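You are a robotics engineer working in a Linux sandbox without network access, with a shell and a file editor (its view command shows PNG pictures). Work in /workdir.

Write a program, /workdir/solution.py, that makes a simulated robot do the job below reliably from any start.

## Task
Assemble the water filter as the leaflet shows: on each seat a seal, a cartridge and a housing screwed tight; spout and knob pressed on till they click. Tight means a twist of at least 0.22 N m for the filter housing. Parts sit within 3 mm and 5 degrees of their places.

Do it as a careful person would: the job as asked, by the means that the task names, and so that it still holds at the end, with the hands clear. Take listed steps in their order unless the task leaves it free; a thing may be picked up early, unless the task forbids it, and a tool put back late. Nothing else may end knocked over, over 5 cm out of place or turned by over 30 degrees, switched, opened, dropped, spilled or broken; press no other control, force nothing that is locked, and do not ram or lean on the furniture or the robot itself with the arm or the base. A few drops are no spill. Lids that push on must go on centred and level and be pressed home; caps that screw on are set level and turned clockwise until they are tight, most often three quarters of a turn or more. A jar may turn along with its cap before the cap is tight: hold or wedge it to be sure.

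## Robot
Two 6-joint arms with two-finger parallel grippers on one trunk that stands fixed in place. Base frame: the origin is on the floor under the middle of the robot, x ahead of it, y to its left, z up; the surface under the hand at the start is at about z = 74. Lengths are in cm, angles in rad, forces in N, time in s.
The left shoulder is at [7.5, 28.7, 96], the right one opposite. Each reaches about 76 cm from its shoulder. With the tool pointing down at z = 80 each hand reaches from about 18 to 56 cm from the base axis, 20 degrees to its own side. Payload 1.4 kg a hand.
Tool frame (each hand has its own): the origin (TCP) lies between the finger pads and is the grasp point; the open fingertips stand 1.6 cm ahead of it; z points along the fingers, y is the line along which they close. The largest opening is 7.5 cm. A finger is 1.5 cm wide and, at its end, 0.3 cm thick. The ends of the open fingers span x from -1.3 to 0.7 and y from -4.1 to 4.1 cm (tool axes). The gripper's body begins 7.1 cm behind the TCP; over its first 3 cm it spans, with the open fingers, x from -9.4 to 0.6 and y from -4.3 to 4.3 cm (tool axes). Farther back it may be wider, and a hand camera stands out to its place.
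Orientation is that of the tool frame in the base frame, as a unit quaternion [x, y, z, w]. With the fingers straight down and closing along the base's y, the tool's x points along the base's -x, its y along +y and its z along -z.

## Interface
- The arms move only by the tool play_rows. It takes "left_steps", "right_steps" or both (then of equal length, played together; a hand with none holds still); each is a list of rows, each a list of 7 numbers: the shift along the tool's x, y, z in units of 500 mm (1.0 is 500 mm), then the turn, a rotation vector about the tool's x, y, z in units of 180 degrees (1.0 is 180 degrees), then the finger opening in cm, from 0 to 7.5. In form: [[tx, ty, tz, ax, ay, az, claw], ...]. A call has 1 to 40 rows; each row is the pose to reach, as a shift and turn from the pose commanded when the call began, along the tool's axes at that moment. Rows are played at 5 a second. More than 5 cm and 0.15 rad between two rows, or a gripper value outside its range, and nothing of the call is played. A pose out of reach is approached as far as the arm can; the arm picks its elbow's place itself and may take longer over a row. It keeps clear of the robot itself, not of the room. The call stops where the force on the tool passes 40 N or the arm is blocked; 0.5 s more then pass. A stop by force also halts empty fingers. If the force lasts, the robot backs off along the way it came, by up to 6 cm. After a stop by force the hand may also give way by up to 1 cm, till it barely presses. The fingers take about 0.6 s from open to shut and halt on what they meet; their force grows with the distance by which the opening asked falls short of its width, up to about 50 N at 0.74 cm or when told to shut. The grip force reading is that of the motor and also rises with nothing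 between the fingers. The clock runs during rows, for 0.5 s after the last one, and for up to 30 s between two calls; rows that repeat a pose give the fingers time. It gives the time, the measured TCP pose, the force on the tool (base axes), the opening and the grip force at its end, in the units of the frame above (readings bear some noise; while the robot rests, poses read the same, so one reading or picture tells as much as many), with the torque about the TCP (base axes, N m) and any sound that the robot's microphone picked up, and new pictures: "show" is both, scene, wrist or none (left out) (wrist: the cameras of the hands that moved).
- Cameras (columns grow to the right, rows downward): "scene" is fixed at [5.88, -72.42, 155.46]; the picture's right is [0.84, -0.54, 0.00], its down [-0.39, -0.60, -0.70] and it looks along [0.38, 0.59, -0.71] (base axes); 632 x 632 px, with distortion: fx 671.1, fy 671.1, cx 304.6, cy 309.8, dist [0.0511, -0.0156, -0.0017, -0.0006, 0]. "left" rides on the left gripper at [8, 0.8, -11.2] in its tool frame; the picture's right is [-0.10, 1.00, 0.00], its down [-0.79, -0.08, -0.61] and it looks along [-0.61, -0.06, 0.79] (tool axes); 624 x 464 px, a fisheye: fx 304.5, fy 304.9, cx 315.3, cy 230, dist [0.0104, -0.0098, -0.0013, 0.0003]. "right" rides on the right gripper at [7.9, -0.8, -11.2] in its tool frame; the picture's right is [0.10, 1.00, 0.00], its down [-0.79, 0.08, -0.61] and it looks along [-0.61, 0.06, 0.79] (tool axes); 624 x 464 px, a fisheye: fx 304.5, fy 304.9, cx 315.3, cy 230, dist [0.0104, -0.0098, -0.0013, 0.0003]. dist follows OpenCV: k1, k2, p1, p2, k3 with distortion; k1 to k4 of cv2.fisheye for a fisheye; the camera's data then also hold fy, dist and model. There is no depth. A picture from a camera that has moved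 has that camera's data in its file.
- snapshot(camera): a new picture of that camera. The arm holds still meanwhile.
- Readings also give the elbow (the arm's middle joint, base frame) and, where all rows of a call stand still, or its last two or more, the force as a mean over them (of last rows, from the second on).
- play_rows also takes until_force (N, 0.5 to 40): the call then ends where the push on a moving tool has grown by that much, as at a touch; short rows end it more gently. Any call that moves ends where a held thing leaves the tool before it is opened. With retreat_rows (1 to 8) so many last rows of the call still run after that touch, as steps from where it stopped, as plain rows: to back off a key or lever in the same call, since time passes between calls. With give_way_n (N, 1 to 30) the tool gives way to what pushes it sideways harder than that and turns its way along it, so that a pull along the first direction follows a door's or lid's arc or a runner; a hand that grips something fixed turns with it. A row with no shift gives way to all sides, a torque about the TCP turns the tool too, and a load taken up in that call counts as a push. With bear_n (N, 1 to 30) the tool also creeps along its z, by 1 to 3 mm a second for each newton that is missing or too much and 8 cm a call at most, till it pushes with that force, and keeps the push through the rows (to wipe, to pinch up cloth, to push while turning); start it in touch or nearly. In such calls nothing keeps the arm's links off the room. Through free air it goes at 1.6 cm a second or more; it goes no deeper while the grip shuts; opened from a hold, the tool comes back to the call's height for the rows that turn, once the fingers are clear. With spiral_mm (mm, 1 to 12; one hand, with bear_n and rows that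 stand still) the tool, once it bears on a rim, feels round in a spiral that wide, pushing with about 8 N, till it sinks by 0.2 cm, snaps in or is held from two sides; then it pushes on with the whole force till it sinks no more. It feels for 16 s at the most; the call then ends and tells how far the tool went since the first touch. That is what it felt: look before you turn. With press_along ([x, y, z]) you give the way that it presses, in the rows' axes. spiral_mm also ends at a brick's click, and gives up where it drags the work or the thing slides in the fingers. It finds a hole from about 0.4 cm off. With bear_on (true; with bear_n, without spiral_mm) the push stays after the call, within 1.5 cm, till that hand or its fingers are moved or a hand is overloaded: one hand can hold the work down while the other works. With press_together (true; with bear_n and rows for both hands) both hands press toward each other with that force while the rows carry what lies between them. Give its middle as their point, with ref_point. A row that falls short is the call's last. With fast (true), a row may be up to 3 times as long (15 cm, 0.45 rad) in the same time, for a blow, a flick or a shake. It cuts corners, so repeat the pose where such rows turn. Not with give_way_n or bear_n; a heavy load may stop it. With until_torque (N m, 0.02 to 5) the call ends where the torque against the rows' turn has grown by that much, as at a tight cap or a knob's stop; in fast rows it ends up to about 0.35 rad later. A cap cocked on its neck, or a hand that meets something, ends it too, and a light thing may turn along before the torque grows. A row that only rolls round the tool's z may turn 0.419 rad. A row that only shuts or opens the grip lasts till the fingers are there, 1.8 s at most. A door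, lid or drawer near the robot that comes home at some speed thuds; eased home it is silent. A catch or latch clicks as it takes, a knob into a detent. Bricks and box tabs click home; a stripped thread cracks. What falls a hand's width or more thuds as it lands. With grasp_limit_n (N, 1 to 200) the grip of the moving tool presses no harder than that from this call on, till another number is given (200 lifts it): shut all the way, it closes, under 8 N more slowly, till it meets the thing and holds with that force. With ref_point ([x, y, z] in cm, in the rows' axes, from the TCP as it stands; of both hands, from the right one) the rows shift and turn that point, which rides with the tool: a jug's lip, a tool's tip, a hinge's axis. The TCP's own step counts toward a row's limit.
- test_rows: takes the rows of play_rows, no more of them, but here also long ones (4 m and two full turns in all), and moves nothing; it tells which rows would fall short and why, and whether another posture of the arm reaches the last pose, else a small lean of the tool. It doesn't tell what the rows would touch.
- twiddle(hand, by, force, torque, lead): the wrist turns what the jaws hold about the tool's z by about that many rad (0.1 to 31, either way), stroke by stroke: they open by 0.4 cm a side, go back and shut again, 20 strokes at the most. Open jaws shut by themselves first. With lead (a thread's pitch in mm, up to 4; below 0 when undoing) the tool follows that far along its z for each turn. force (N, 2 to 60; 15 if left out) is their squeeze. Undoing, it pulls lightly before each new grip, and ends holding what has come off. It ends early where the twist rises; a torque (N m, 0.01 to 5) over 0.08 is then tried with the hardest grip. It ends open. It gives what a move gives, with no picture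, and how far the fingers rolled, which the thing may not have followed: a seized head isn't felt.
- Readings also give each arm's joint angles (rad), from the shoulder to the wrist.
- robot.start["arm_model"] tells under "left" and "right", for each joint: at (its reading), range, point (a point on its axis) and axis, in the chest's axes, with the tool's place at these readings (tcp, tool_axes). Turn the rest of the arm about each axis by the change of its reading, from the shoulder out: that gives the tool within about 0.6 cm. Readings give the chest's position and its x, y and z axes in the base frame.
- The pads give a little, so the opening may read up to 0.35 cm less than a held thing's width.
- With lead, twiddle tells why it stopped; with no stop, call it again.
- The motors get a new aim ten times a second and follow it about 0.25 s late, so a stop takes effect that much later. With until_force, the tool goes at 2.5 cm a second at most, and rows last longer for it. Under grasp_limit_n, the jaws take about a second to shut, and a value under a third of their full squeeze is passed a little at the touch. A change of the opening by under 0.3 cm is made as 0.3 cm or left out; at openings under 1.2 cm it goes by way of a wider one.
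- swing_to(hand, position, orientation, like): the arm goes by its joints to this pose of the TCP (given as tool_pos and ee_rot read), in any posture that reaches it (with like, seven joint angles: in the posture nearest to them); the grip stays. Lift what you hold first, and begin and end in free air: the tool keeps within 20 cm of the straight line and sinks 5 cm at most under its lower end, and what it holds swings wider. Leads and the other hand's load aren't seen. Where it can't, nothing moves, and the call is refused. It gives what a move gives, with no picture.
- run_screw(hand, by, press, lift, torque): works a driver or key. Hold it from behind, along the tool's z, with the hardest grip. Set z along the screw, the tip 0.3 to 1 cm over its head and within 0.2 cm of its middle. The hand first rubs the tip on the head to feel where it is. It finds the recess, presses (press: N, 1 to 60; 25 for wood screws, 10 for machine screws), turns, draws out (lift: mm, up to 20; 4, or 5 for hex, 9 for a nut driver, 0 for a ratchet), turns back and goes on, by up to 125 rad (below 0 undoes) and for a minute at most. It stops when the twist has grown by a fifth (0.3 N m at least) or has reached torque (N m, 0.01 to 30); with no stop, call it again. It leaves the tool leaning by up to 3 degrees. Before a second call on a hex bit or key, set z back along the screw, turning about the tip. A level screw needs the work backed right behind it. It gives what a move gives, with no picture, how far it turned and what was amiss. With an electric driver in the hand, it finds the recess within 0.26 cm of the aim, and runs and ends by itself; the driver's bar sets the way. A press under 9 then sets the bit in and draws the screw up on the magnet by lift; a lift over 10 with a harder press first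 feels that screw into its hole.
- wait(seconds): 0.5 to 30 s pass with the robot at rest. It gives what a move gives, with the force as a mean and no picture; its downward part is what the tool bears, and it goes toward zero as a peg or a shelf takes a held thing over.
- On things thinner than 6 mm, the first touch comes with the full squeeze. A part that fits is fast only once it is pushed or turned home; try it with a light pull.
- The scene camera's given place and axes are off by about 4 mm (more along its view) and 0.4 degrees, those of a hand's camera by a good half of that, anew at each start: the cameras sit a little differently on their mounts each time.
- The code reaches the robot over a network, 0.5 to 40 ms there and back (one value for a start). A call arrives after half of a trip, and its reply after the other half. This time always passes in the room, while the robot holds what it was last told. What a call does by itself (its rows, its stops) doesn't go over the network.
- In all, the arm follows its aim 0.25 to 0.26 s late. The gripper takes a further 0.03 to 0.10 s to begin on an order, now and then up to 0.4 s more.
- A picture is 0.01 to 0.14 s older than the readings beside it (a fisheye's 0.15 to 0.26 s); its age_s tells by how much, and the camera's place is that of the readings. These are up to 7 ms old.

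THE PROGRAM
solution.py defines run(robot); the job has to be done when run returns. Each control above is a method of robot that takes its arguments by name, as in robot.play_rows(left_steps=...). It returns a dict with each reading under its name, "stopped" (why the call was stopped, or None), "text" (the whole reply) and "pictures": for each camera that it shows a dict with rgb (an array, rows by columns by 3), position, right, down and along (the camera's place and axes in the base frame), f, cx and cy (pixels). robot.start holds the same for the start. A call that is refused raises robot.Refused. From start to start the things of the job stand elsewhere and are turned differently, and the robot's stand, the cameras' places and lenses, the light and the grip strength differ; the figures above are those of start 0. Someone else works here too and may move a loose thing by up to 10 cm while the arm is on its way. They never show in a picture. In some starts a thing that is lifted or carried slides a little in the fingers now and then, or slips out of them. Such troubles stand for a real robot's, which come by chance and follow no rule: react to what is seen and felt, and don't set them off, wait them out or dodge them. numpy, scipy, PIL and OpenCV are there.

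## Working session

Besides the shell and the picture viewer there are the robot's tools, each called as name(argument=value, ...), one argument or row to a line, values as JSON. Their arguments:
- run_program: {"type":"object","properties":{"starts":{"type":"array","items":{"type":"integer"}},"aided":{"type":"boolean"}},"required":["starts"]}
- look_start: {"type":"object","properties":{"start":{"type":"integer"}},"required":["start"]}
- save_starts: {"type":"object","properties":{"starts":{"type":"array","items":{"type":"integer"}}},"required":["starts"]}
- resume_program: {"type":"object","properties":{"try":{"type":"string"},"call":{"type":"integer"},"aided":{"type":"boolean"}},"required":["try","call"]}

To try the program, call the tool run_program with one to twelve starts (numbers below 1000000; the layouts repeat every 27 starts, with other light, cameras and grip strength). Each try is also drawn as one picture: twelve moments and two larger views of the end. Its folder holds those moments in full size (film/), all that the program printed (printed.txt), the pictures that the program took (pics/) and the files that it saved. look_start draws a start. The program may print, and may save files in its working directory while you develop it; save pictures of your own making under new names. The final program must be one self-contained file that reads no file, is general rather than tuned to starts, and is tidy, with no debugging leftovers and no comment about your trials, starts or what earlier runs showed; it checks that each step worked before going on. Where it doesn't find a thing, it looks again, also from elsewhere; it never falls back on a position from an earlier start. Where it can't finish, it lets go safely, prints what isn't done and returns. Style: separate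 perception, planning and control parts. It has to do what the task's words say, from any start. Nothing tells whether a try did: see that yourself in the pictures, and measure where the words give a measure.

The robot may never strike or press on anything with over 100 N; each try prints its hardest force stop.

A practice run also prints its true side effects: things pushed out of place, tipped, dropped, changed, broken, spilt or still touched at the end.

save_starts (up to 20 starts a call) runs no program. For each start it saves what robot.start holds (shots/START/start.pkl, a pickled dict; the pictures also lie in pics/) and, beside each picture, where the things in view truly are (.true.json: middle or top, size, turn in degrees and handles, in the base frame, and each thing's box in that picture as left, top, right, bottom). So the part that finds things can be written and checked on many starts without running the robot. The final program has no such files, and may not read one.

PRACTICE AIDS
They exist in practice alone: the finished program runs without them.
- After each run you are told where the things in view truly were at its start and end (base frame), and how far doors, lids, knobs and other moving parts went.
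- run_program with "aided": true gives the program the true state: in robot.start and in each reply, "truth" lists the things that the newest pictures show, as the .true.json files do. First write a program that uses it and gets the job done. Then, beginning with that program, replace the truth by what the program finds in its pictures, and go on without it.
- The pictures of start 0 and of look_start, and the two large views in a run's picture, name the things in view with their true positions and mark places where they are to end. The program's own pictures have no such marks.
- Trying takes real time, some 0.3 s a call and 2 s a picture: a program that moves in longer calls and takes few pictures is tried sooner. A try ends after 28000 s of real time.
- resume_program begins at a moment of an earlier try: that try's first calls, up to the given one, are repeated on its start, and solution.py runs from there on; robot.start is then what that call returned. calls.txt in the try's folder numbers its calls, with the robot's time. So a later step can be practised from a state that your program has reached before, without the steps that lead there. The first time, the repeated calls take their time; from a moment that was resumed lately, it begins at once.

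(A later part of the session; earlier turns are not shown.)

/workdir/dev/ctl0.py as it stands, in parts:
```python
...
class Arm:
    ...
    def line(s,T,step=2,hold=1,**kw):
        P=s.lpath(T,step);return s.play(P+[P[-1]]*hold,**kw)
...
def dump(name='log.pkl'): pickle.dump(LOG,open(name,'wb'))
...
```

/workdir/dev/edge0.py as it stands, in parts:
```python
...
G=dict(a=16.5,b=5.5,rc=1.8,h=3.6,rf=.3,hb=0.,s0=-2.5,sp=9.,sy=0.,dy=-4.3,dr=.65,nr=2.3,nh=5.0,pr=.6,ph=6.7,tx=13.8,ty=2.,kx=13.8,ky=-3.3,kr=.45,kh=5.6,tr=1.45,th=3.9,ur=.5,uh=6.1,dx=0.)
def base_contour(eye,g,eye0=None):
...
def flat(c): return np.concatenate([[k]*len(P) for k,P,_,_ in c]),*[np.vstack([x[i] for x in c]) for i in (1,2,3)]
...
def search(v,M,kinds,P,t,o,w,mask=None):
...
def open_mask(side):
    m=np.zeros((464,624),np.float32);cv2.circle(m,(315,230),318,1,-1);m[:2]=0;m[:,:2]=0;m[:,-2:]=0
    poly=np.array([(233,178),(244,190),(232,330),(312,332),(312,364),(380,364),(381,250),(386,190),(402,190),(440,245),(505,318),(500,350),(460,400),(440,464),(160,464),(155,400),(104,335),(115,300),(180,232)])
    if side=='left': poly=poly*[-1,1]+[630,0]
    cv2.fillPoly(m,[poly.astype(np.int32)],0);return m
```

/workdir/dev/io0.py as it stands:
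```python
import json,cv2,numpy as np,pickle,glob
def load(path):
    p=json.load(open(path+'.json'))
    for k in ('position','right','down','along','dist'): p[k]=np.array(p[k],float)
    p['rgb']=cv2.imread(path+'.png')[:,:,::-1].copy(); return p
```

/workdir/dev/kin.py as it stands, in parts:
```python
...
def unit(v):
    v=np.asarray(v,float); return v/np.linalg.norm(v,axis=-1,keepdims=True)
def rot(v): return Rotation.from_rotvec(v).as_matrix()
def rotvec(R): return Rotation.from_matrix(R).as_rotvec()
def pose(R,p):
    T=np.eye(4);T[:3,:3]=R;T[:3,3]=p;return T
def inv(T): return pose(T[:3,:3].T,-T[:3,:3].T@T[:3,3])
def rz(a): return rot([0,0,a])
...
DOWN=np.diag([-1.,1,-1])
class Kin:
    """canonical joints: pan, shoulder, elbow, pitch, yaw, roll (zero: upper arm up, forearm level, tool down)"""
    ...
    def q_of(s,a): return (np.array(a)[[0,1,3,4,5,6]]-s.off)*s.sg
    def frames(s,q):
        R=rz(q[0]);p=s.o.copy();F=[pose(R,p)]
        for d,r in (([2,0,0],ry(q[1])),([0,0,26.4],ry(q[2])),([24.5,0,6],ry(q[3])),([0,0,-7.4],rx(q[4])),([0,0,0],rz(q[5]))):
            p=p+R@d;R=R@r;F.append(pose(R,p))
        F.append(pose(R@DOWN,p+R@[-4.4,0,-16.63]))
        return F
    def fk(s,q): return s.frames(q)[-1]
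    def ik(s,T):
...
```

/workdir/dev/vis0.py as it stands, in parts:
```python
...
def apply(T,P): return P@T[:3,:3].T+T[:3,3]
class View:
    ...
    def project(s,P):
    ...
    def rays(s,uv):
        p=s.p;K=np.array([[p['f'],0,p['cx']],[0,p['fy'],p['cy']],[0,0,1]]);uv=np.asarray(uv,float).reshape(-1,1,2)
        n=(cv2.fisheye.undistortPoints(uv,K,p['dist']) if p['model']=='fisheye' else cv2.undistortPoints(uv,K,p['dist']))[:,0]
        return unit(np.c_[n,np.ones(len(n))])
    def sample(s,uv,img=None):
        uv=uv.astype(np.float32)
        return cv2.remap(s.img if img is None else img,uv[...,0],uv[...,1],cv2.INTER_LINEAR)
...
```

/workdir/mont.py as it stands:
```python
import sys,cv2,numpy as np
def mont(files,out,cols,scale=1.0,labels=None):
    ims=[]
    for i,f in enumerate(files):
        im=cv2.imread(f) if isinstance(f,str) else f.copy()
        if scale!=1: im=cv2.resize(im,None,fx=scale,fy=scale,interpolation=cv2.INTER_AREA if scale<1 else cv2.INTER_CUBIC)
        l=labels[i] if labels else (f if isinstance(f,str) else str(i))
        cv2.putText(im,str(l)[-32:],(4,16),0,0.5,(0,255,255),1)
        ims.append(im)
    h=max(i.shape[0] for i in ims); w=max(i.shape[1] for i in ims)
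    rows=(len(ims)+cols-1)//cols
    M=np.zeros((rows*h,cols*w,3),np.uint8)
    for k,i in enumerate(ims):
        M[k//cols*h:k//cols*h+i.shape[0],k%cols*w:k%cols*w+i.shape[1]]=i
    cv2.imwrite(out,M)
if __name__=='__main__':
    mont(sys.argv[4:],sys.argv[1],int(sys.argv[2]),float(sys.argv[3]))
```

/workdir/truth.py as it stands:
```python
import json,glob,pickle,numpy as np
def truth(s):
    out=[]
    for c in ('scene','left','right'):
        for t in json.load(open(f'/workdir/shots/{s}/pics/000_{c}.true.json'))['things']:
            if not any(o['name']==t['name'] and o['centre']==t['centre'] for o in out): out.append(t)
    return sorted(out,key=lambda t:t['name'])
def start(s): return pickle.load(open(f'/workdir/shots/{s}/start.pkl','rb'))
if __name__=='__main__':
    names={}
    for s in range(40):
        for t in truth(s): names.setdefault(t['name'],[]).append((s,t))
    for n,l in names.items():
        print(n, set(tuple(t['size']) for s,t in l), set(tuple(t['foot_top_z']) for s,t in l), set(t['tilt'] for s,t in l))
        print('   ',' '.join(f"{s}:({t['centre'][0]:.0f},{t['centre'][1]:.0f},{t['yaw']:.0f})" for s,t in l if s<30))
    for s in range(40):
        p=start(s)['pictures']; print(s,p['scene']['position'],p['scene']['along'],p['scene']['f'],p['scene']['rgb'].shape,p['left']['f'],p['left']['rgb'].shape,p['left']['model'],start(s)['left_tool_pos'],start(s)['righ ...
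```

```bash
cd /workdir/dev; df -h /workdir | tail -1; cat >> edge0.py <<'E'
G.update({'a': 16.5, 'b': 5.5, 'rc': 1.87, 'h': 3.1, 'rf': 0.3, 'hb': 0.0, 's0': -2.7, 'sp': 8.8, 'sy': 0., 'dy': -4.2, 'dr': 0.7, 'nr': 2.31, 'nh': 4.5, 'pr': 0.59, 'ph': 6.1, 'tx': 13.5, 'ty': 2.26, 'kx': 13.5, 'ky': -3.03, 'kr': 0.37, 'kh': 4.84, 'tr': 1.47, 'th': 3.66, 'ur': 0.34, 'uh': 5.32, 'dx': 0.})
def coarse(v,M,mask,span=10,step=1.5):
    c=cv2.GaussianBlur(v.img,(0,0),3);W=np.clip((c[...,2]/(c[...,0]+5)-.5)/.3,0,1)*mask+.5*(1-mask)-.5
    k,P,t,o=flat(base_contour(inv(M)[:3,3],G)[:2]);P,t,o=P[::3],t[::3],o[::3]
    Pc=apply(M,P);n=unit(np.cross(t@M[:3,:3].T,Pc));n*=np.sign((n*(o@M[:3,:3].T)).sum(1))[:,None]
    a=np.radians(np.arange(-span,span+.01,step));Rs=Rotation.from_rotvec(np.stack(np.meshgrid(a,a,a),-1).reshape(-1,3)).as_matrix()
    f=lambda X:v.sample(v.project(np.einsum('kij,nj->kni',Rs,X)),W.astype(np.float32)).sum(1)
    sc=f(Pc-.6*n)-f(Pc+.6*n)
    return pose(Rs[np.argmax(sc)],0)@M
def track(v,M,mask,ws=(14,10,6,4,3,2),use=('body','foot','dot','neckfoot','peg','brass')):
    for w in ws:
        k,P,t,o=flat([c for c in base_contour(inv(M)[:3,3],G) if c[0] in (use if w<7 else use[:3])]);ok,m,Q,st=search(v,M,k,P,t,o,w,mask)
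        P,m=P[ok],m[ok]
        for j in range(4):
            X=apply(M,P);d=np.linalg.norm(X,axis=1);r=(m*X).sum(1)/d*v.f;J=np.c_[np.cross(X,m),m]*(v.f/d)[:,None]
            W=1/(1+(r/(w/4))**2)**2;H=(J.T*W)@J
            u=-np.linalg.solve(H+np.diag([1e3]*3+[3]*3),(J.T*W)@r);M=pose(rot(u[:3]),u[3:])@M
    return M,(abs(r)<.6).sum(),(abs(r)<.6).mean(),H
E
cat > cal1.py <<'E'
from edge0 import *
from io0 import *
from truth import start
np.set_printoptions(precision=2,suppress=True,linewidth=200)
D=[]
for s in (2,6,16):
    L=pickle.load(open(f'../runs/005_start{s}/log.pkl','rb'))
    b=[t for e in L for t in e['r'].get('truth',[]) if 'base' in t['name']][0]
    B=pose(rz(np.radians(b['yaw'])),b['centre'][:2]+[74.2])@pose(np.eye(3),[1,0,0])
    for i,e in enumerate(L):
        side=e['side']
        if side not in e['r'].get('pictures',{}) or not e['tag']: continue
        v=View(e['r']['pictures'][side]);mask=open_mask(side)
        M,n,fr,H=track(v,coarse(v,inv(v.T)@B,mask),mask)
        C=B@inv(M);k=Kin(start(s),side);q=k.q_of(e['r'][side+'_joint angles']);qp=k.q_of(L[i-1]['r'][side+'_joint angles'])
        if s==2 and side=='right' or fr<.7: print(s,side,e['tag'],n,round(fr,2),np.degrees(rotvec(C[:3,:3]@v.T[:3,:3].T)),C[:3,3]-v.T[:3,3],q)
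        D.append(dict(s=s,side=side,tag=e['tag'],i=i,M=M,H=H,n=n,fr=fr,q=q,qp=qp,qc=k.ik(e['cmd'])[0],Cn=v.T,B=B,Tn=pose(Rotation.from_quat(e['r'][side+'_ee_rot']).as_matrix(),e['r'][side+'_tool_pos'])))
pickle.dump(D,open('cal1.pkl','wb'))
E
cp ../truth.py ../mont.py .; time python3 cal1.py
```

```text
/dev/vda        252G  1.9G   80G   3% /
2 right view 227 0.88 [-3.45  0.5  -0.62] [ 0.48 -0.41 -0.73] [ 0.81  0.86 -0.71 -0.22 -0.34 -1.54]
2 right view 218 0.92 [-2.66  1.94 -0.96] [ 0.11 -0.31  0.18] [ 0.58  0.05  0.53 -1.   -0.02  0.06]
2 right view 262 0.93 [-2.66  2.24 -0.7 ] [0.59 0.1  0.1 ] [ 0.38  0.63 -0.19 -0.56  0.13 -0.82]
2 right view 209 0.85 [-3.34  1.46 -1.  ] [ 0.64 -0.3  -0.38] [ 0.71  0.49 -0.09 -0.68  0.06 -1.12]
2 right view 169 0.83 [-2.81  1.17 -0.57] [ 0.39 -0.32 -0.62] [ 0.64  0.2   0.33 -0.81 -0.35 -1.53]
2 right view 170 0.83 [-3.59  1.82 -0.72] [ 0.59 -0.39  0.47] [ 0.68  0.78 -0.41 -0.4   0.04  1.1 ]
2 right view 186 0.87 [-3.49  2.19 -0.64] [ 0.31 -0.42  0.4 ] [ 0.61  0.61 -0.09 -0.74  0.17  0.93]
2 right view 190 0.86 [-3.04  2.54 -0.83] [ 0.87 -0.33  0.04] [ 0.64  0.69 -0.44 -0.26 -0.14  1.44]
2 right view 107 0.6 [-0.29  1.58  1.67] [-0.04 -1.77  0.7 ] [ 0.79  0.62 -0.26 -0.52 -0.28 -1.9 ]
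2 right from[0.  0.  1.5] 98 0.55 [-0.08  1.38  1.84] [-0.09 -1.95  0.62] [ 0.8   0.62 -0.26 -0.52 -0.28 -1.9 ]
2 right from[-0.  -0.  -1.5] 190 0.88 [-3.59  0.76 -0.83] [ 0.66 -0.45 -0.98] [ 0.8   0.62 -0.24 -0.53 -0.28 -1.9 ]
2 right from[0.  1.5 0. ] 204 0.93 [-3.53  0.74 -0.51] [ 0.48 -0.33 -0.99] [ 0.8   0.62 -0.25 -0.52 -0.28 -1.91]
2 right from[-0.  -1.5 -0. ] 207 0.92 [-3.45  0.73 -0.85] [ 0.69 -0.48 -0.94] [ 0.79  0.6  -0.24 -0.53 -0.28 -1.9 ]
2 right view 208 0.82 [-3.36  0.26 -0.73] [ 0.66 -0.46 -0.66] [ 0.8   0.9  -0.58 -0.32 -0.35 -1.52]
2 right view 270 0.94 [-2.24  3.15 -0.55] [ 0.01 -0.3   0.29] [ 0.24  0.34  0.12 -0.66  0.46  1.13]
2 right view 197 0.9 [-2.86  1.83 -1.02] [ 0.26 -0.6   0.  ] [ 0.7   0.46  0.16 -1.14 -0.09 -0.18]
2 right view 246 0.93 [-2.47  3.39 -0.6 ] [ 0.09 -0.46 -0.08] [ 0.3   0.25  0.27 -0.84  0.51  1.41]
2 right view 186 0.92 [-3.66  3.23 -0.53] [ 0.19 -0.78  0.09] [ 0.51  1.07 -0.88 -0.17  0.45  1.02]
2 right view 215 0.78 [-3.03  1.72 -1.19] [ 0.5  -0.21 -0.23] [ 0.6   0.33  0.13 -0.78  0.05 -0.89]
2 right view 225 0.89 [-1.84  2.8  -0.95] [ 0.03 -0.57 -0.74] [ 0.52 -0.17  1.2  -2.05  0.17  0.25]
2 right view 259 0.9 [-2.41  2.3  -0.81] [ 0.22 -0.07  0.26] [ 0.47  0.43  0.1  -0.88  0.02 -0.22]
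2 right view 248 0.91 [-3.35  0.94 -0.78] [ 0.31 -0.33  0.01] [ 0.84  0.79 -0.74 -0.26 -0.24 -0.51]
2 right view 288 0.96 [-2.44  2.82 -0.49] [ 0.21 -0.05  0.53] [ 0.28  0.57 -0.43 -0.17  0.28  1.11]
2 right view 225 0.93 [-2.63  1.82 -0.71] [0.53 0.04 0.64] [ 0.37  0.87 -0.51 -0.28  0.2   0.11]
2 right view 174 0.87 [-4.08  1.88 -0.87] [ 0.35 -0.59  0.03] [ 0.71  0.61 -0.48 -0.34  0.22  1.45]
2 right view 187 0.85 [-3.47  1.76 -0.65] [ 0.41 -0.29  0.45] [ 0.71  0.64 -0.14 -0.67 -0.06  0.9 ]
2 right view 214 0.88 [-2.83  3.5  -0.57] [ 0.46 -0.34 -0.43] [ 0.38  0.39  0.19 -0.77  0.32  1.85]
2 right view 240 0.94 [-2.42  3.91 -0.37] [ 0.38 -0.34 -0.42] [ 0.25  0.41  0.18 -0.72  0.5   1.89]
2 right view 213 0.91 [-1.94  3.56  0.28] [ 0.29 -0.35  0.39] [ 0.13  0.95 -0.55 -0.22  0.96  1.2 ]
2 right view 268 0.93 [-2.71  2.81 -1.03] [ 0.12 -0.48  0.13] [ 0.41  0.29  0.18 -0.77  0.25  1.27]
real	0m14.652s
user	0m12.837s
sys	0m1.727s
```

```bash
cd /workdir/dev; cat > cal2.py <<'E'
from edge0 import *
from io0 import *
from truth import start
from scipy.optimize import least_squares
np.set_printoptions(precision=2,suppress=True,linewidth=200)
D=[d for d in pickle.load(open('cal1.pkl','rb')) if d['fr']>.75]
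AX=[2,1,1,1,0,2]
def torques(F):
    ms=[(1,[0,0,13],1.3),(2,[12,0,5],.95),(3,[3,0,-5],.45),(4,[0,0,-2],.4),(6,[-3.5,0,-9.5],.7)]
    tau=np.zeros(6)
    for i,c,m in ms:
        p=apply(F[i],np.array(c,float))
        for j in range(min(i,5)+1): tau[j]+=np.cross(p-F[j][:3,3],[0,0,-9.81*m/100])@F[j][:3,AX[j]]
    return tau
for mode in (0,1,2):
  print('mode',mode)
  for s in (2,6,16):
    for side in ('right','left'):
        E=[d for d in D if d['s']==s and d['side']==side];k=Kin(start(s),side)
        for d in E:
            d['qq']=k.ik(d['Tn'])[0];d['tau']=torques(k.frames(d['qq']));d['TC']=inv(d['Tn'])@d['Cn']
        def errs(x):
            out=[]
            for d in E:
                q=d['qq']+x[:6]
                if mode>0: q=q+x[16:22]*d['tau']
                if mode>1: q=q+x[22:28]*np.sign(d['qc']-d['qq'])*-1
                C=k.fk(q)@d['TC']@pose(rot(x[6:9]),x[9:12]);B=d['B']@pose(rz(x[12]),x[13:16])
                X=inv(C)@B@inv(d['M']);out.append(np.r_[rotvec(X[:3,:3]),X[:3,3]])
            return np.array(out)
        pr=np.r_[[.05]*6,[.004]*3,[.2]*3,.005,.03,.03,.3,[.05]*6,[.01]*6]
        def res(x):
            e=errs(x);return np.r_[(e/([.003]*3+[.1]*3)).ravel(),x/pr]
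        o=least_squares(res,np.zeros(28),loss='soft_l1');x=o.x;e=errs(x)
        print(s,side,'off',np.degrees(x[:6]),'cam',np.degrees(x[6:9]),x[9:12],'B',np.degrees(x[12]).round(2),x[13:16],'rms',np.degrees(e[:,:3].std(0)),e[:,3:].std(0))
        if mode>0: print('      flex deg/Nm',np.degrees(x[16:22]),'back',np.degrees(x[22:28]))
print(np.array([d['tau'] for d in E]).min(0),np.array([d['tau'] for d in E]).max(0))
E
time python3 cal2.py
```

```text
mode 0
2 right off [ 0.25  0.8  -0.7   3.35 -1.82 -0.78] cam [-0.23  0.21  0.18] [-0.03  0.11 -0.17] B -0.01 [ 0.03 -0.92  0.2 ] rms [0.27 0.18 0.22] [0.11 0.17 0.09]
2 left off [-1.    0.24  0.15 -0.37  2.73 -2.23] cam [-0.12  0.03  0.07] [-0.08 -0.13 -0.19] B -0.8 [-0.02 -0.01  0.17] rms [0.19 0.21 0.19] [0.12 0.12 0.05]
6 right off [ 0.24  0.4  -0.15  0.87 -1.35 -0.37] cam [-0.35  0.05  0.05] [-0.01  0.18 -0.06] B 0.28 [ 0.02 -0.11  0.21] rms [0.18 0.19 0.15] [0.1  0.14 0.09]
6 left off [ 0.92  0.54  0.1   1.18 -1.34 -3.97] cam [-0.07 -0.15 -0.07] [-0.01  0.08 -0.07] B 0.54 [-0.02 -0.05  0.1 ] rms [0.12 0.19 0.13] [0.11 0.17 0.07]
16 right off [ 0.65 -0.74  1.23 -1.62 -1.31 -0.36] cam [ 0.08  0.   -0.06] [0.33 0.28 0.53] B 0.57 [-0.02  0.03  0.21] rms [0.16 0.16 0.13] [0.09 0.09 0.07]
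16 left off [ 0.07 -0.43  0.82 -2.3   0.48  2.28] cam [ 0.06  0.06 -0.  ] [0.11 0.13 0.01] B -0.03 [0.02 0.83 0.23] rms [0.18 0.21 0.12] [0.12 0.14 0.08]
mode 1
2 right off [ 0.29  0.01 -2.78  3.52 -1.83 -0.83] cam [-0.23  0.24  0.19] [-0.03  0.07 -0.13] B 0.0 [ 0.03 -0.97  0.33] rms [0.25 0.18 0.21] [0.09 0.16 0.09]
      flex deg/Nm [-0.    0.06  0.35  0.45 -0.07 -0.59] back [0. 0. 0. 0. 0. 0.]
2 left off [-1.01  0.23  0.65 -0.35  2.74 -2.23] cam [-0.16  0.03  0.07] [-0.08 -0.14 -0.18] B -0.8 [-0.02 -0.01  0.23] rms [0.2  0.2  0.18] [0.12 0.12 0.05]
      flex deg/Nm [-0.   -0.   -0.12  0.28  0.19  0.17] back [0. 0. 0. 0. 0. 0.]
6 right off [ 0.29 -0.46 -0.97  1.02 -1.36 -0.37] cam [-0.32  0.07  0.06] [-0.01  0.2  -0.09] B 0.33 [ 0.03 -0.19  0.41] rms [0.15 0.19 0.14] [0.09 0.13 0.08]
      flex deg/Nm [ 0.    0.07  0.14  0.32 -0.52 -1.37] back [0. 0. 0. 0. 0. 0.]
6 left off [ 0.91  0.61 -0.28  1.15 -1.35 -3.95] cam [-0.11 -0.14 -0.07] [-0.01  0.06 -0.06] B 0.55 [-0.02 -0.04  0.08] rms [0.13 0.18 0.11] [0.11 0.17 0.07]
      flex deg/Nm [ 0.   -0.    0.06  0.1   0.16  2.1 ] back [0. 0. 0. 0. 0. 0.]
16 right off [ 0.64 -1.64  0.56 -1.46 -1.29 -0.36] cam [ 0.05  0.02 -0.05] [0.34 0.25 0.56] B 0.58 [-0.    0.01  0.37] rms [0.14 0.15 0.14] [0.08 0.08 0.06]
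      flex deg/Nm [ 0.    0.07  0.09  0.33  0.41 -0.3 ] back [0. 0. 0. 0. 0. 0.]
16 left off [-0.1  -2.06  0.85 -1.74  0.49  2.28] cam [ 0.06  0.06 -0.02] [0.16 0.12 0.01] B -0.18 [0.02 0.62 0.69] rms [0.16 0.21 0.12] [0.12 0.13 0.08]
      flex deg/Nm [ 0.    0.11 -0.05  0.64 -0.07  1.29] back [0. 0. 0. 0. 0. 0.]
mode 2
2 right off [ 0.2   0.33 -3.    3.41 -1.83 -0.83] cam [-0.22  0.25  0.19] [-0.02  0.09 -0.15] B -0.06 [ 0.03 -0.87  0.26] rms [0.24 0.16 0.18] [0.1  0.16 0.07]
      flex deg/Nm [ 0.    0.05  0.37  0.42 -0.05 -0.38] back [ 0.13  0.01  0.05 -0.   -0.    0.02]
2 left off [-1.04  0.32  0.25 -0.32  2.75 -2.15] cam [-0.15  0.04  0.07] [-0.08 -0.09 -0.27] B -0.74 [-0.02 -0.01  0.29] rms [0.2  0.16 0.16] [0.1  0.12 0.05]
      flex deg/Nm [ 0.    0.   -0.07  0.22  0.14 -0.85] back [ 0.14 -0.    0.01  0.03  0.04  0.1 ]
6 right off [ 0.27 -0.41 -0.94  1.05 -1.36 -0.36] cam [-0.32  0.07  0.06] [-0.01  0.21 -0.11] B 0.32 [ 0.03 -0.16  0.41] rms [0.14 0.19 0.13] [0.08 0.13 0.08]
      flex deg/Nm [ 0.    0.07  0.12  0.27 -0.61 -0.75] back [ 0.06  0.03 -0.01  0.02  0.03  0.03]
6 left off [ 0.91  0.6  -0.65  1.26 -1.34 -3.96] cam [-0.13 -0.14 -0.07] [-0.01  0.11 -0.1 ] B 0.54 [-0.02 -0.04  0.18] rms [0.15 0.2  0.1 ] [0.1  0.16 0.06]
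      flex deg/Nm [-0.    0.    0.1   0.13  0.18  1.07] back [ 0.07  0.02 -0.05 -0.05  0.03 -0.02]
16 right off [ 0.64 -1.45  0.29 -1.39 -1.27 -0.33] cam [ 0.04  0.02 -0.04] [0.34 0.3  0.49] B 0.63 [-0.    0.01  0.42] rms [0.14 0.16 0.12] [0.07 0.07 0.05]
      flex deg/Nm [ 0.    0.06  0.12  0.28  0.44 -0.87] back [ 0.09 -0.02  0.    0.03  0.03  0.04]
16 left off [-0.08 -1.99  0.73 -1.75  0.5   2.31] cam [ 0.04  0.05 -0.02] [ 0.15  0.16 -0.03] B -0.15 [0.02 0.63 0.75] rms [0.17 0.18 0.12] [0.11 0.12 0.07]
      flex deg/Nm [-0.    0.11 -0.04  0.7  -0.05  0.94] back [0.1  0.02 0.07 0.01 0.02 0.01]
[ 0.    5.29  5.04  0.07 -0.38 -0.02] [ 0.   11.64  5.83  1.3   0.3   0.02]
real	0m37.207s
user	0m36.638s
sys	0m0.133s
```

```bash
cd /workdir/dev; cat > fr1.py <<'E'
from edge0 import *
from io0 import *
from truth import start
np.set_printoptions(precision=2,suppress=True,linewidth=200)
for s in (2,6,16):
    L=pickle.load(open(f'../runs/005_start{s}/log.pkl','rb'))
    for side in ('right','left'):
        k=Kin(start(s),side);E=[e for e in L if e['side']==side];R=[]
        for a,b in zip(E,E[1:]):
            if b['tag']!='view': continue
            q0=k.ik(a['cmd'])[0];qc=k.ik(b['cmd'])[0];q=k.q_of(b['r'][side+'_joint angles']);R.append([qc-q0,q-qc])
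        R=np.degrees(np.array(R));out=[]
        for j in range(6):
            p=R[R[:,0,j]>3,1,j];n=R[R[:,0,j]<-3,1,j];out.append('%5.2f(%.2f) %5.2f(%.2f)'%(p.mean(),p.std(),n.mean(),n.std()))
        print(s,side[0],' | '.join(out))
print(np.c_[R[:,0],R[:,1]][:14])
E
python3 fr1.py; python3 - <<'E'
import pickle
L=pickle.load(open('/workdir/runs/005_start2/log.pkl','rb'))
print([k for k in L[5]['r']]); print(L[5]['r']['text'][-700:]); print(L[5]['r']['truth'][0])
E
```

```text
2 r -0.10(0.11)  0.21(0.09) | -0.37(0.17)  0.46(0.16) | -0.23(0.15)  0.49(0.52) | -0.24(0.26)  0.26(0.15) | -0.39(0.15)  0.19(0.10) | -0.28(0.11)  0.20(0.11)
2 l -0.08(0.09)  0.13(0.06) | -0.51(0.23)  0.30(0.18) | -0.19(0.28)  0.49(0.40) | -0.32(0.26)  0.25(0.25) | -0.22(0.12)  0.19(0.08) | -0.27(0.10)  0.14(0.12)
6 r -0.08(0.10)  0.12(0.13) | -0.41(0.31)  0.34(0.13) | -0.23(0.32)  0.35(0.59) | -0.33(0.41)  0.17(0.20) | -0.23(0.10)  0.31(0.16) | -0.17(0.11)  0.36(0.15)
6 l -0.11(0.12)  0.16(0.12) | -0.33(0.28)  0.43(0.18) | -0.29(0.22)  0.15(0.41) | -0.18(0.29)  0.39(0.30) | -0.30(0.14)  0.31(0.11) | -0.18(0.17)  0.35(0.12)
16 r -0.14(0.14)  0.16(0.12) | -0.44(0.25)  0.35(0.27) | -0.13(0.52)  0.35(0.41) | -0.29(0.34)  0.17(0.37) | -0.33(0.14)  0.24(0.14) | -0.18(0.18)  0.37(0.15)
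16 l -0.18(0.18)  0.08(0.18) | -0.59(0.32)  0.41(0.17) | -0.38(0.47)  0.45(0.54) | -0.12(0.30)  0.31(0.41) | -0.33(0.11)  0.24(0.14) | -0.13(0.20)  0.24(0.14)
[[-68.39  37.07 -29.75 -16.66   7.62  90.65  -0.36  -1.19   1.4   -0.37  -0.22   0.22]
 [ 13.85  -2.18 -12.84  11.96 -20.11 -67.58  -0.3    0.47   0.04  -0.02   0.3    0.3 ]
 [  3.17 -16.47  56.41 -62.89 -17.63   7.57  -0.2    0.44  -0.68   0.48   0.34   0.  ]
 [ 10.22  15.81 -38.08  54.27  -7.06 -64.99  -0.23  -0.59   0.61  -0.39   0.07   0.19]
 [ -0.5  -24.16  25.47 -17.05  -2.7   -7.43   0.1    0.76  -0.96   0.84   0.19   0.24]
 [-31.1   24.66 -21.58  15.68  70.9  142.84   0.21  -0.29   0.05  -0.06  -0.23  -0.28]
 [  2.17   1.44 -11.9   12.08 -12.32  -1.63  -0.19  -0.12   0.03   0.07   0.12   0.03]
 [  6.61  14.62 -24.01   0.36 -15.76 -46.74  -0.1   -0.76   0.95  -0.18   0.29   0.36]
 [  8.43 -50.2   71.32 -39.55  -4.19 -53.26  -0.1    0.34  -0.59   0.47   0.18   0.05]
 [-12.15  33.06 -42.3   17.25   1.47  39.65   0.24  -0.12  -0.28   0.35  -0.2   -0.36]
 [ 23.55 -13.13  19.9   -7.67 -30.79 -27.55   0.3    0.41  -0.18   0.11  -0.     0.03]
 [-31.84  13.2  -28.24  26.08  50.66 -79.14   0.11  -0.76   1.18  -0.76  -0.36   0.16]
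 [ 23.1   -3.1   -3.52   8.55 -26.7   47.23  -0.3    0.51  -0.34   0.26   0.22   0.02]
 [-27.44  -8.8   35.51 -34.54  49.75 110.78   0.26   0.26   0.19  -0.21  -0.54  -0.18]]
['stopped', 'text', 'time', 'left_tool_pos', 'left_ee_rot', 'left_contact_force', 'left_mean force', 'left_ft_torque', 'left_opening', 'left_grip_force', 'left_joint angles', 'left_elbow', 'right_tool_pos', 'right_ee_rot', 'right_contact_force', 'right_mean force', 'right_ft_torque', 'right_opening', 'right_grip_force', 'right_joint angles', 'right_elbow', "right joints allow a turn about the tool's z of", 'chest position', 'chest axes', 'truth', 'pictures']
orce: [0.78, 0.43, 0.4]
left_ft_torque: [0.02, 0.02, 0.01]
left_opening: 7.51
left_grip_force: 0.0
left_joint angles: [-0.567, 0.031, 0.0, 1.796, 1.323, 1.578, -0.567]
left_elbow: [8.42, 31.51, 122.41]
right_tool_pos: [35.95, 2.43, 91.69]
right_ee_rot: [0.199, 0.97, 0.126, 0.056]
right_contact_force: [1.7, 1.4, -0.2]
right_mean force: [1.95, 1.84, 0.41]
right_ft_torque: [-0.01, 0.05, 0.01]
right_opening: 7.51
right_grip_force: 0.0
right_joint angles: [0.71, 0.494, 0.0, 1.484, 0.895, 1.506, 1.122]
right_elbow: [17.0, -20.48, 119.3]
right joints allow a turn about the tool's z of: [0.873, -3.316]
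chest position: [0.01, 0.0, 96.01]
chest axes: [[1.0, 0.0, 0.0], [0.0, 1.0, 0.0], [0.0, 0.0, 1.0]]
{'name': 'water filter base', 'centre': [43.6, -2.8, 77.3], 'size': [35.0, 11.0, 6.7], 'yaw': -90.0, 'tilt': 0, 'foot_top_z': [74.0, 80.7]}
```

```bash
cd /workdir/dev; cat > gv.py <<'E'
from edge0 import *
from truth import start
from mont import mont
ims=[]
for s,side in ((39,'left'),(13,'left'),(0,'right')):
    st=start(s);v=View(st['pictures']['scene']);k=Kin(st,side);F=k.frames(k.q_of(st[side+'_joint angles']));T=F[-1]
    # rectify onto the tool's xz plane
    X,Zz=np.meshgrid(np.arange(-20,16,.06),np.arange(-34,6,.06))
    if s==0: X=X
    im=v.sample(v.project(apply(inv(v.T)@T,np.stack([X,0*X,Zz],-1))))
    im=(255*(im/255)**.55).astype(np.uint8)[:,:,::-1].copy()
    for x in range(-20,16,5): cv2.line(im,(int((x+20)/.06),0),(int((x+20)/.06),700),(0,255,0) if x else (0,0,255),1)
    for z in range(-30,6,5): cv2.line(im,(0,int((z+34)/.06)),(700,int((z+34)/.06)),(0,255,0) if z else (0,0,255),1)
    ims.append(im)
mont(ims,'../v/a.png',3)
E
python3 gv.py; python3 - <<'E'
import sys;sys.path.insert(0,'/workdir/dev')
from edge0 import *
from truth import start
np.set_printoptions(precision=1,suppress=True)
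def ray(s,uv):
    v=View(start(s)['pictures']['scene']);return v.T[:3,3],v.T[:3,:3]@v.rays(uv)[0]
def tri(l):
    A=0;b=0
    for s,uv in l:
        o,d=ray(s,uv);M=np.eye(3)-np.outer(d,d);A=A+M;b=b+M@o
    return np.linalg.solve(A,b)
print('platform front-left',tri([(39,(int((1720-1422)/.75),int((793-474)/.75))),(18,((530-474)/.75,(823-474)/.75)),(22,((506-474)/.75,(318-0)/.75)),(11,(660-632,1097-632))]))
print('front-right',tri([(18,((916-474)/.75,(850-474)/.75)),(11,(1147-632,1097-632)),(22,((889-474)/.75,(333)/.75))]))
E
```

```text
platform front-left [15.5 44.2 86.1]
front-right [ 16.8 -38.7  97.4]
```

View /workdir/v/a.png

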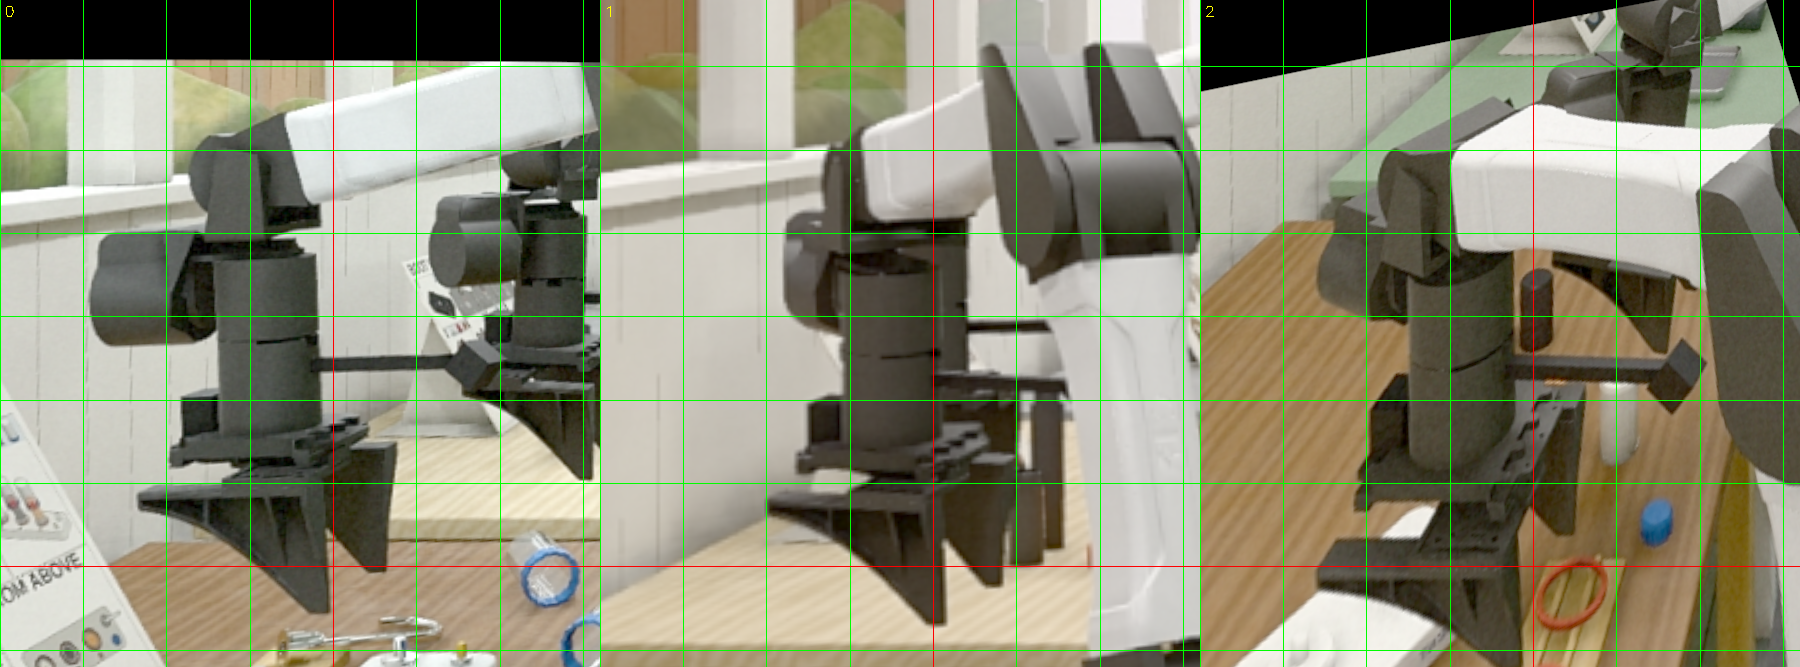

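```bash
cd /workdir/dev; cat > cal3.py <<'E'
exec(open('cal2.py').read().split('for mode')[0])
def frames(k,q,dl):
    R=np.eye(3);p=k.o.copy();F=[]
    for i,d in enumerate(([0,0,0],[2,0,0],[0,0,26.4],[24.5,0,6],[0,0,-7.4],[0,0,0])):
        p=p+R@(d+dl[i,:3]);e=np.zeros(3);e[AX[i]]=q[i];R=R@rot(dl[i,3:])@rot(e)
    return pose(R@DOWN,p+R@[-4.4,0,-16.63])
sets={'off':[],'gain':['g'],'len':['l'],'axes':['a'],'flex':['f'],'back':['b'],'gain+flex+back':['g','f','b'],'all':['g','l','a','f','b']}
for name,S in sets.items():
  out=[]
  for s in (2,6,16):
    for side in ('right','left'):
        E=[d for d in D if d['s']==s and d['side']==side];k=Kin(start(s),side)
        for d in E:
            d['qq']=k.ik(d['Tn'])[0];d['tau']=torques(k.frames(d['qq']));d['TC']=inv(d['Tn'])@d['Cn']
        pr=np.r_[[.05]*6,[.004]*3,[.2]*3,.005,1,1,.3,[.02*('g' in S)]*6,[.01*('f' in S)]*6,[.003*('b' in S)]*6,([.2*('l' in S)]*3+[.005*('a' in S)]*3)*6]
        fr=pr>0
        def errs(y,E):
            x=np.zeros(len(pr));x[fr]=y;out=[]
            for d in E:
                q=d['qq']+x[:6]+x[16:22]*d['qq']+x[22:28]*d['tau']+x[28:34]*np.sign(d['qq']-d['qc'])
                C=frames(k,q,x[34:].reshape(6,6))@d['TC']@pose(rot(x[6:9]),x[9:12]);B=d['B']@pose(rz(x[12]),x[13:16])
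                X=inv(C)@B@inv(d['M']);w=rotvec(X[:3,:3]);out.append(np.r_[w,X[:3,3]+np.cross(w,[0,0,17])])
            return np.array(out)
        res=lambda y:np.r_[(errs(y,E[::2])/([.003]*3+[.1]*3)).ravel(),y/pr[fr]]
        y=np.zeros(fr.sum())
        for it in range(3):
            r=res(y);J=np.array([(res(y+1e-5*e)-r)/1e-5 for e in np.eye(len(y))]).T;y=y-np.linalg.lstsq(J,r)[0]
        e=errs(y,E[1::2]);out.append([np.degrees(np.sqrt((e[:,:3]**2).sum(1).mean())),np.sqrt((e[:,3:]**2).sum(1).mean())])
        if name=='gain+flex+back': print(s,side,np.degrees(y[:6]),y[13:16],y[16:22]*100,np.degrees(y[22:28]),np.degrees(y[28:34]))
  print(name,np.array(out).T.ravel(),np.mean(out,0))
E
time python3 cal3.py
```

```text
off [0.48 0.41 0.29 0.31 0.31 0.32 0.26 0.19 0.14 0.23 0.16 0.19] [0.35 0.2 ]
gain [0.5  0.41 0.29 0.37 0.33 0.31 0.24 0.18 0.15 0.2  0.17 0.17] [0.37 0.19]
len [0.49 0.4  0.28 0.31 0.3  0.32 0.24 0.16 0.11 0.15 0.14 0.15] [0.35 0.16]
axes [0.44 0.37 0.23 0.25 0.31 0.3  0.22 0.15 0.11 0.17 0.14 0.16] [0.31 0.16]
flex [0.46 0.41 0.27 0.31 0.31 0.31 0.26 0.19 0.16 0.23 0.15 0.17] [0.35 0.19]
back [0.46 0.39 0.29 0.34 0.3  0.32 0.26 0.15 0.14 0.21 0.14 0.16] [0.35 0.18]
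2 right [ 0.2  -1.22 -2.61  3.25 -1.77 -0.85] [ 0.15 -1.16  0.37] [ 0.24 -0.86 -0.21 -0.29 -0.03  0.06] [-0.    0.17  0.45  0.42 -0.19  0.03] [0.1  0.06 0.06 0.09 0.07 0.02]
2 left [-0.15  0.6   1.96 -0.47  2.59 -2.25] [-0.6   0.37  0.17] [ 0.21  0.95 -0.    0.63 -0.16 -0.06] [ 0.   -0.06 -0.3   0.46 -0.1  -0.03] [ 0.12  0.07  0.03  0.06 -0.04  0.03]
6 right [ 0.11 -1.67 -1.43  0.93 -1.28 -0.41] [ 0.29 -0.23  0.57] [-0.44  0.05  0.12 -0.44  0.57 -0.01] [ 0.    0.15  0.27  0.45  0.06 -0.07] [ 0.02  0.04 -0.02 -0.01  0.05  0.01]
6 left [ 0.59 -0.   -0.87  1.14 -1.45 -4.07] [ 0.13 -0.37  0.22] [ 0.07  0.27  0.04 -0.15  0.1  -0.09] [-0.    0.02  0.2   0.09  0.07  0.12] [ 0.07  0.03 -0.01  0.01  0.05  0.02]
16 right [-0.08 -0.75  0.1  -1.51 -1.25 -0.37] [0.37 0.44 0.35] [ 0.29  0.33 -0.12 -0.02 -0.34  0.14] [ 0.    0.01  0.13  0.15 -0.01 -0.03] [ 0.05 -0.01  0.    0.01 -0.04  0.06]
16 left [ 0.08 -1.06 -0.81 -1.76  0.38  2.23] [0.11 1.   0.44] [-0.36 -0.01  0.29 -0.44  0.13  0.01] [-0.    0.09  0.13  0.07  0.    0.09] [ 0.15 -0.02 -0.   -0.01  0.03  0.02]
gain+flex+back [0.48 0.41 0.28 0.35 0.31 0.32 0.26 0.16 0.17 0.21 0.13 0.18] [0.36 0.18]
all [0.43 0.4  0.25 0.25 0.3  0.31 0.19 0.12 0.13 0.11 0.1  0.14] [0.32 0.13]
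real	0m17.210s
user	0m17.012s
sys	0m0.172s
```

```bash
cd /workdir/dev; cat > st1.py <<'E'
from edge0 import *
from io0 import *
from truth import start
np.set_printoptions(precision=2,suppress=True,linewidth=200)
AX=[2,1,1,1,0,2]
for run,s in (('004_start21',21),('005_start2',2),('005_start6',6),('005_start16',16)):
    L=pickle.load(open(f'../runs/{run}/log.pkl','rb'))
    for side in ('right','left'):
        k=Kin(start(s),side);R=[]
        for b in L:
            if b['side']!=side: continue
            r=b['r'];qc=k.ik(b['cmd'])[0];q=k.q_of(r[side+'_joint angles']);F=k.frames(q)
            f=np.array(r[side+'_contact_force']);m=np.array(r[side+'_ft_torque'])
            tau=np.array([F[j][:3,AX[j]]@(m+np.cross((F[-1][:3,3]-F[j][:3,3])/100,f)) for j in range(6)])
            R.append([q-qc,tau])
        R=np.array(R)
        if s==21:
            if side=='right': print(np.degrees(R[3,0]),R[3,1],R[3,1]/R[3,0])
            continue
        print(s,side,' | '.join('k %.0f b %.2f r %.2f'%(*np.polyfit(R[:,0,j],R[:,1,j],1),np.corrcoef(R[:,0,j],R[:,1,j])[0,1]) for j in range(6)))
E
python3 st1.py
```

```text
[-3.68 -0.88  0.54  4.85 -8.03  1.84] [-4.42 -0.88  0.88  1.38 -1.59  0.39] [68.92 56.78 93.73 16.31 11.31 12.3 ]
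2 right k 31 b 0.01 r 0.45 | k -23 b 0.10 r -0.41 | k 61 b -0.12 r 0.74 | k -41 b -0.02 r -0.46 | k -3 b -0.01 r -0.17 | k -2 b 0.00 r -0.13
2 left k 25 b 0.09 r 0.22 | k -17 b 0.09 r -0.31 | k 56 b 0.10 r 0.52 | k -48 b 0.21 r -0.49 | k 0 b 0.03 r 0.00 | k 11 b 0.00 r 0.64
6 right k 33 b -0.02 r 0.29 | k -16 b 0.09 r -0.40 | k 35 b -0.00 r 0.47 | k -33 b -0.03 r -0.43 | k -5 b 0.01 r -0.23 | k 1 b 0.01 r 0.05
6 left k 37 b 0.03 r 0.36 | k -4 b 0.09 r -0.07 | k 36 b 0.02 r 0.33 | k -21 b 0.04 r -0.28 | k -1 b 0.04 r -0.05 | k 5 b -0.02 r 0.35
16 right k 10 b 0.06 r 0.15 | k -17 b -0.01 r -0.37 | k 21 b -0.07 r 0.35 | k -14 b 0.00 r -0.21 | k -0 b 0.02 r -0.03 | k 4 b -0.00 r 0.32
16 left k 10 b 0.03 r 0.14 | k -15 b -0.01 r -0.46 | k 20 b -0.10 r 0.46 | k -17 b 0.01 r -0.35 | k 3 b 0.01 r 0.16 | k 5 b -0.00 r 0.37
```

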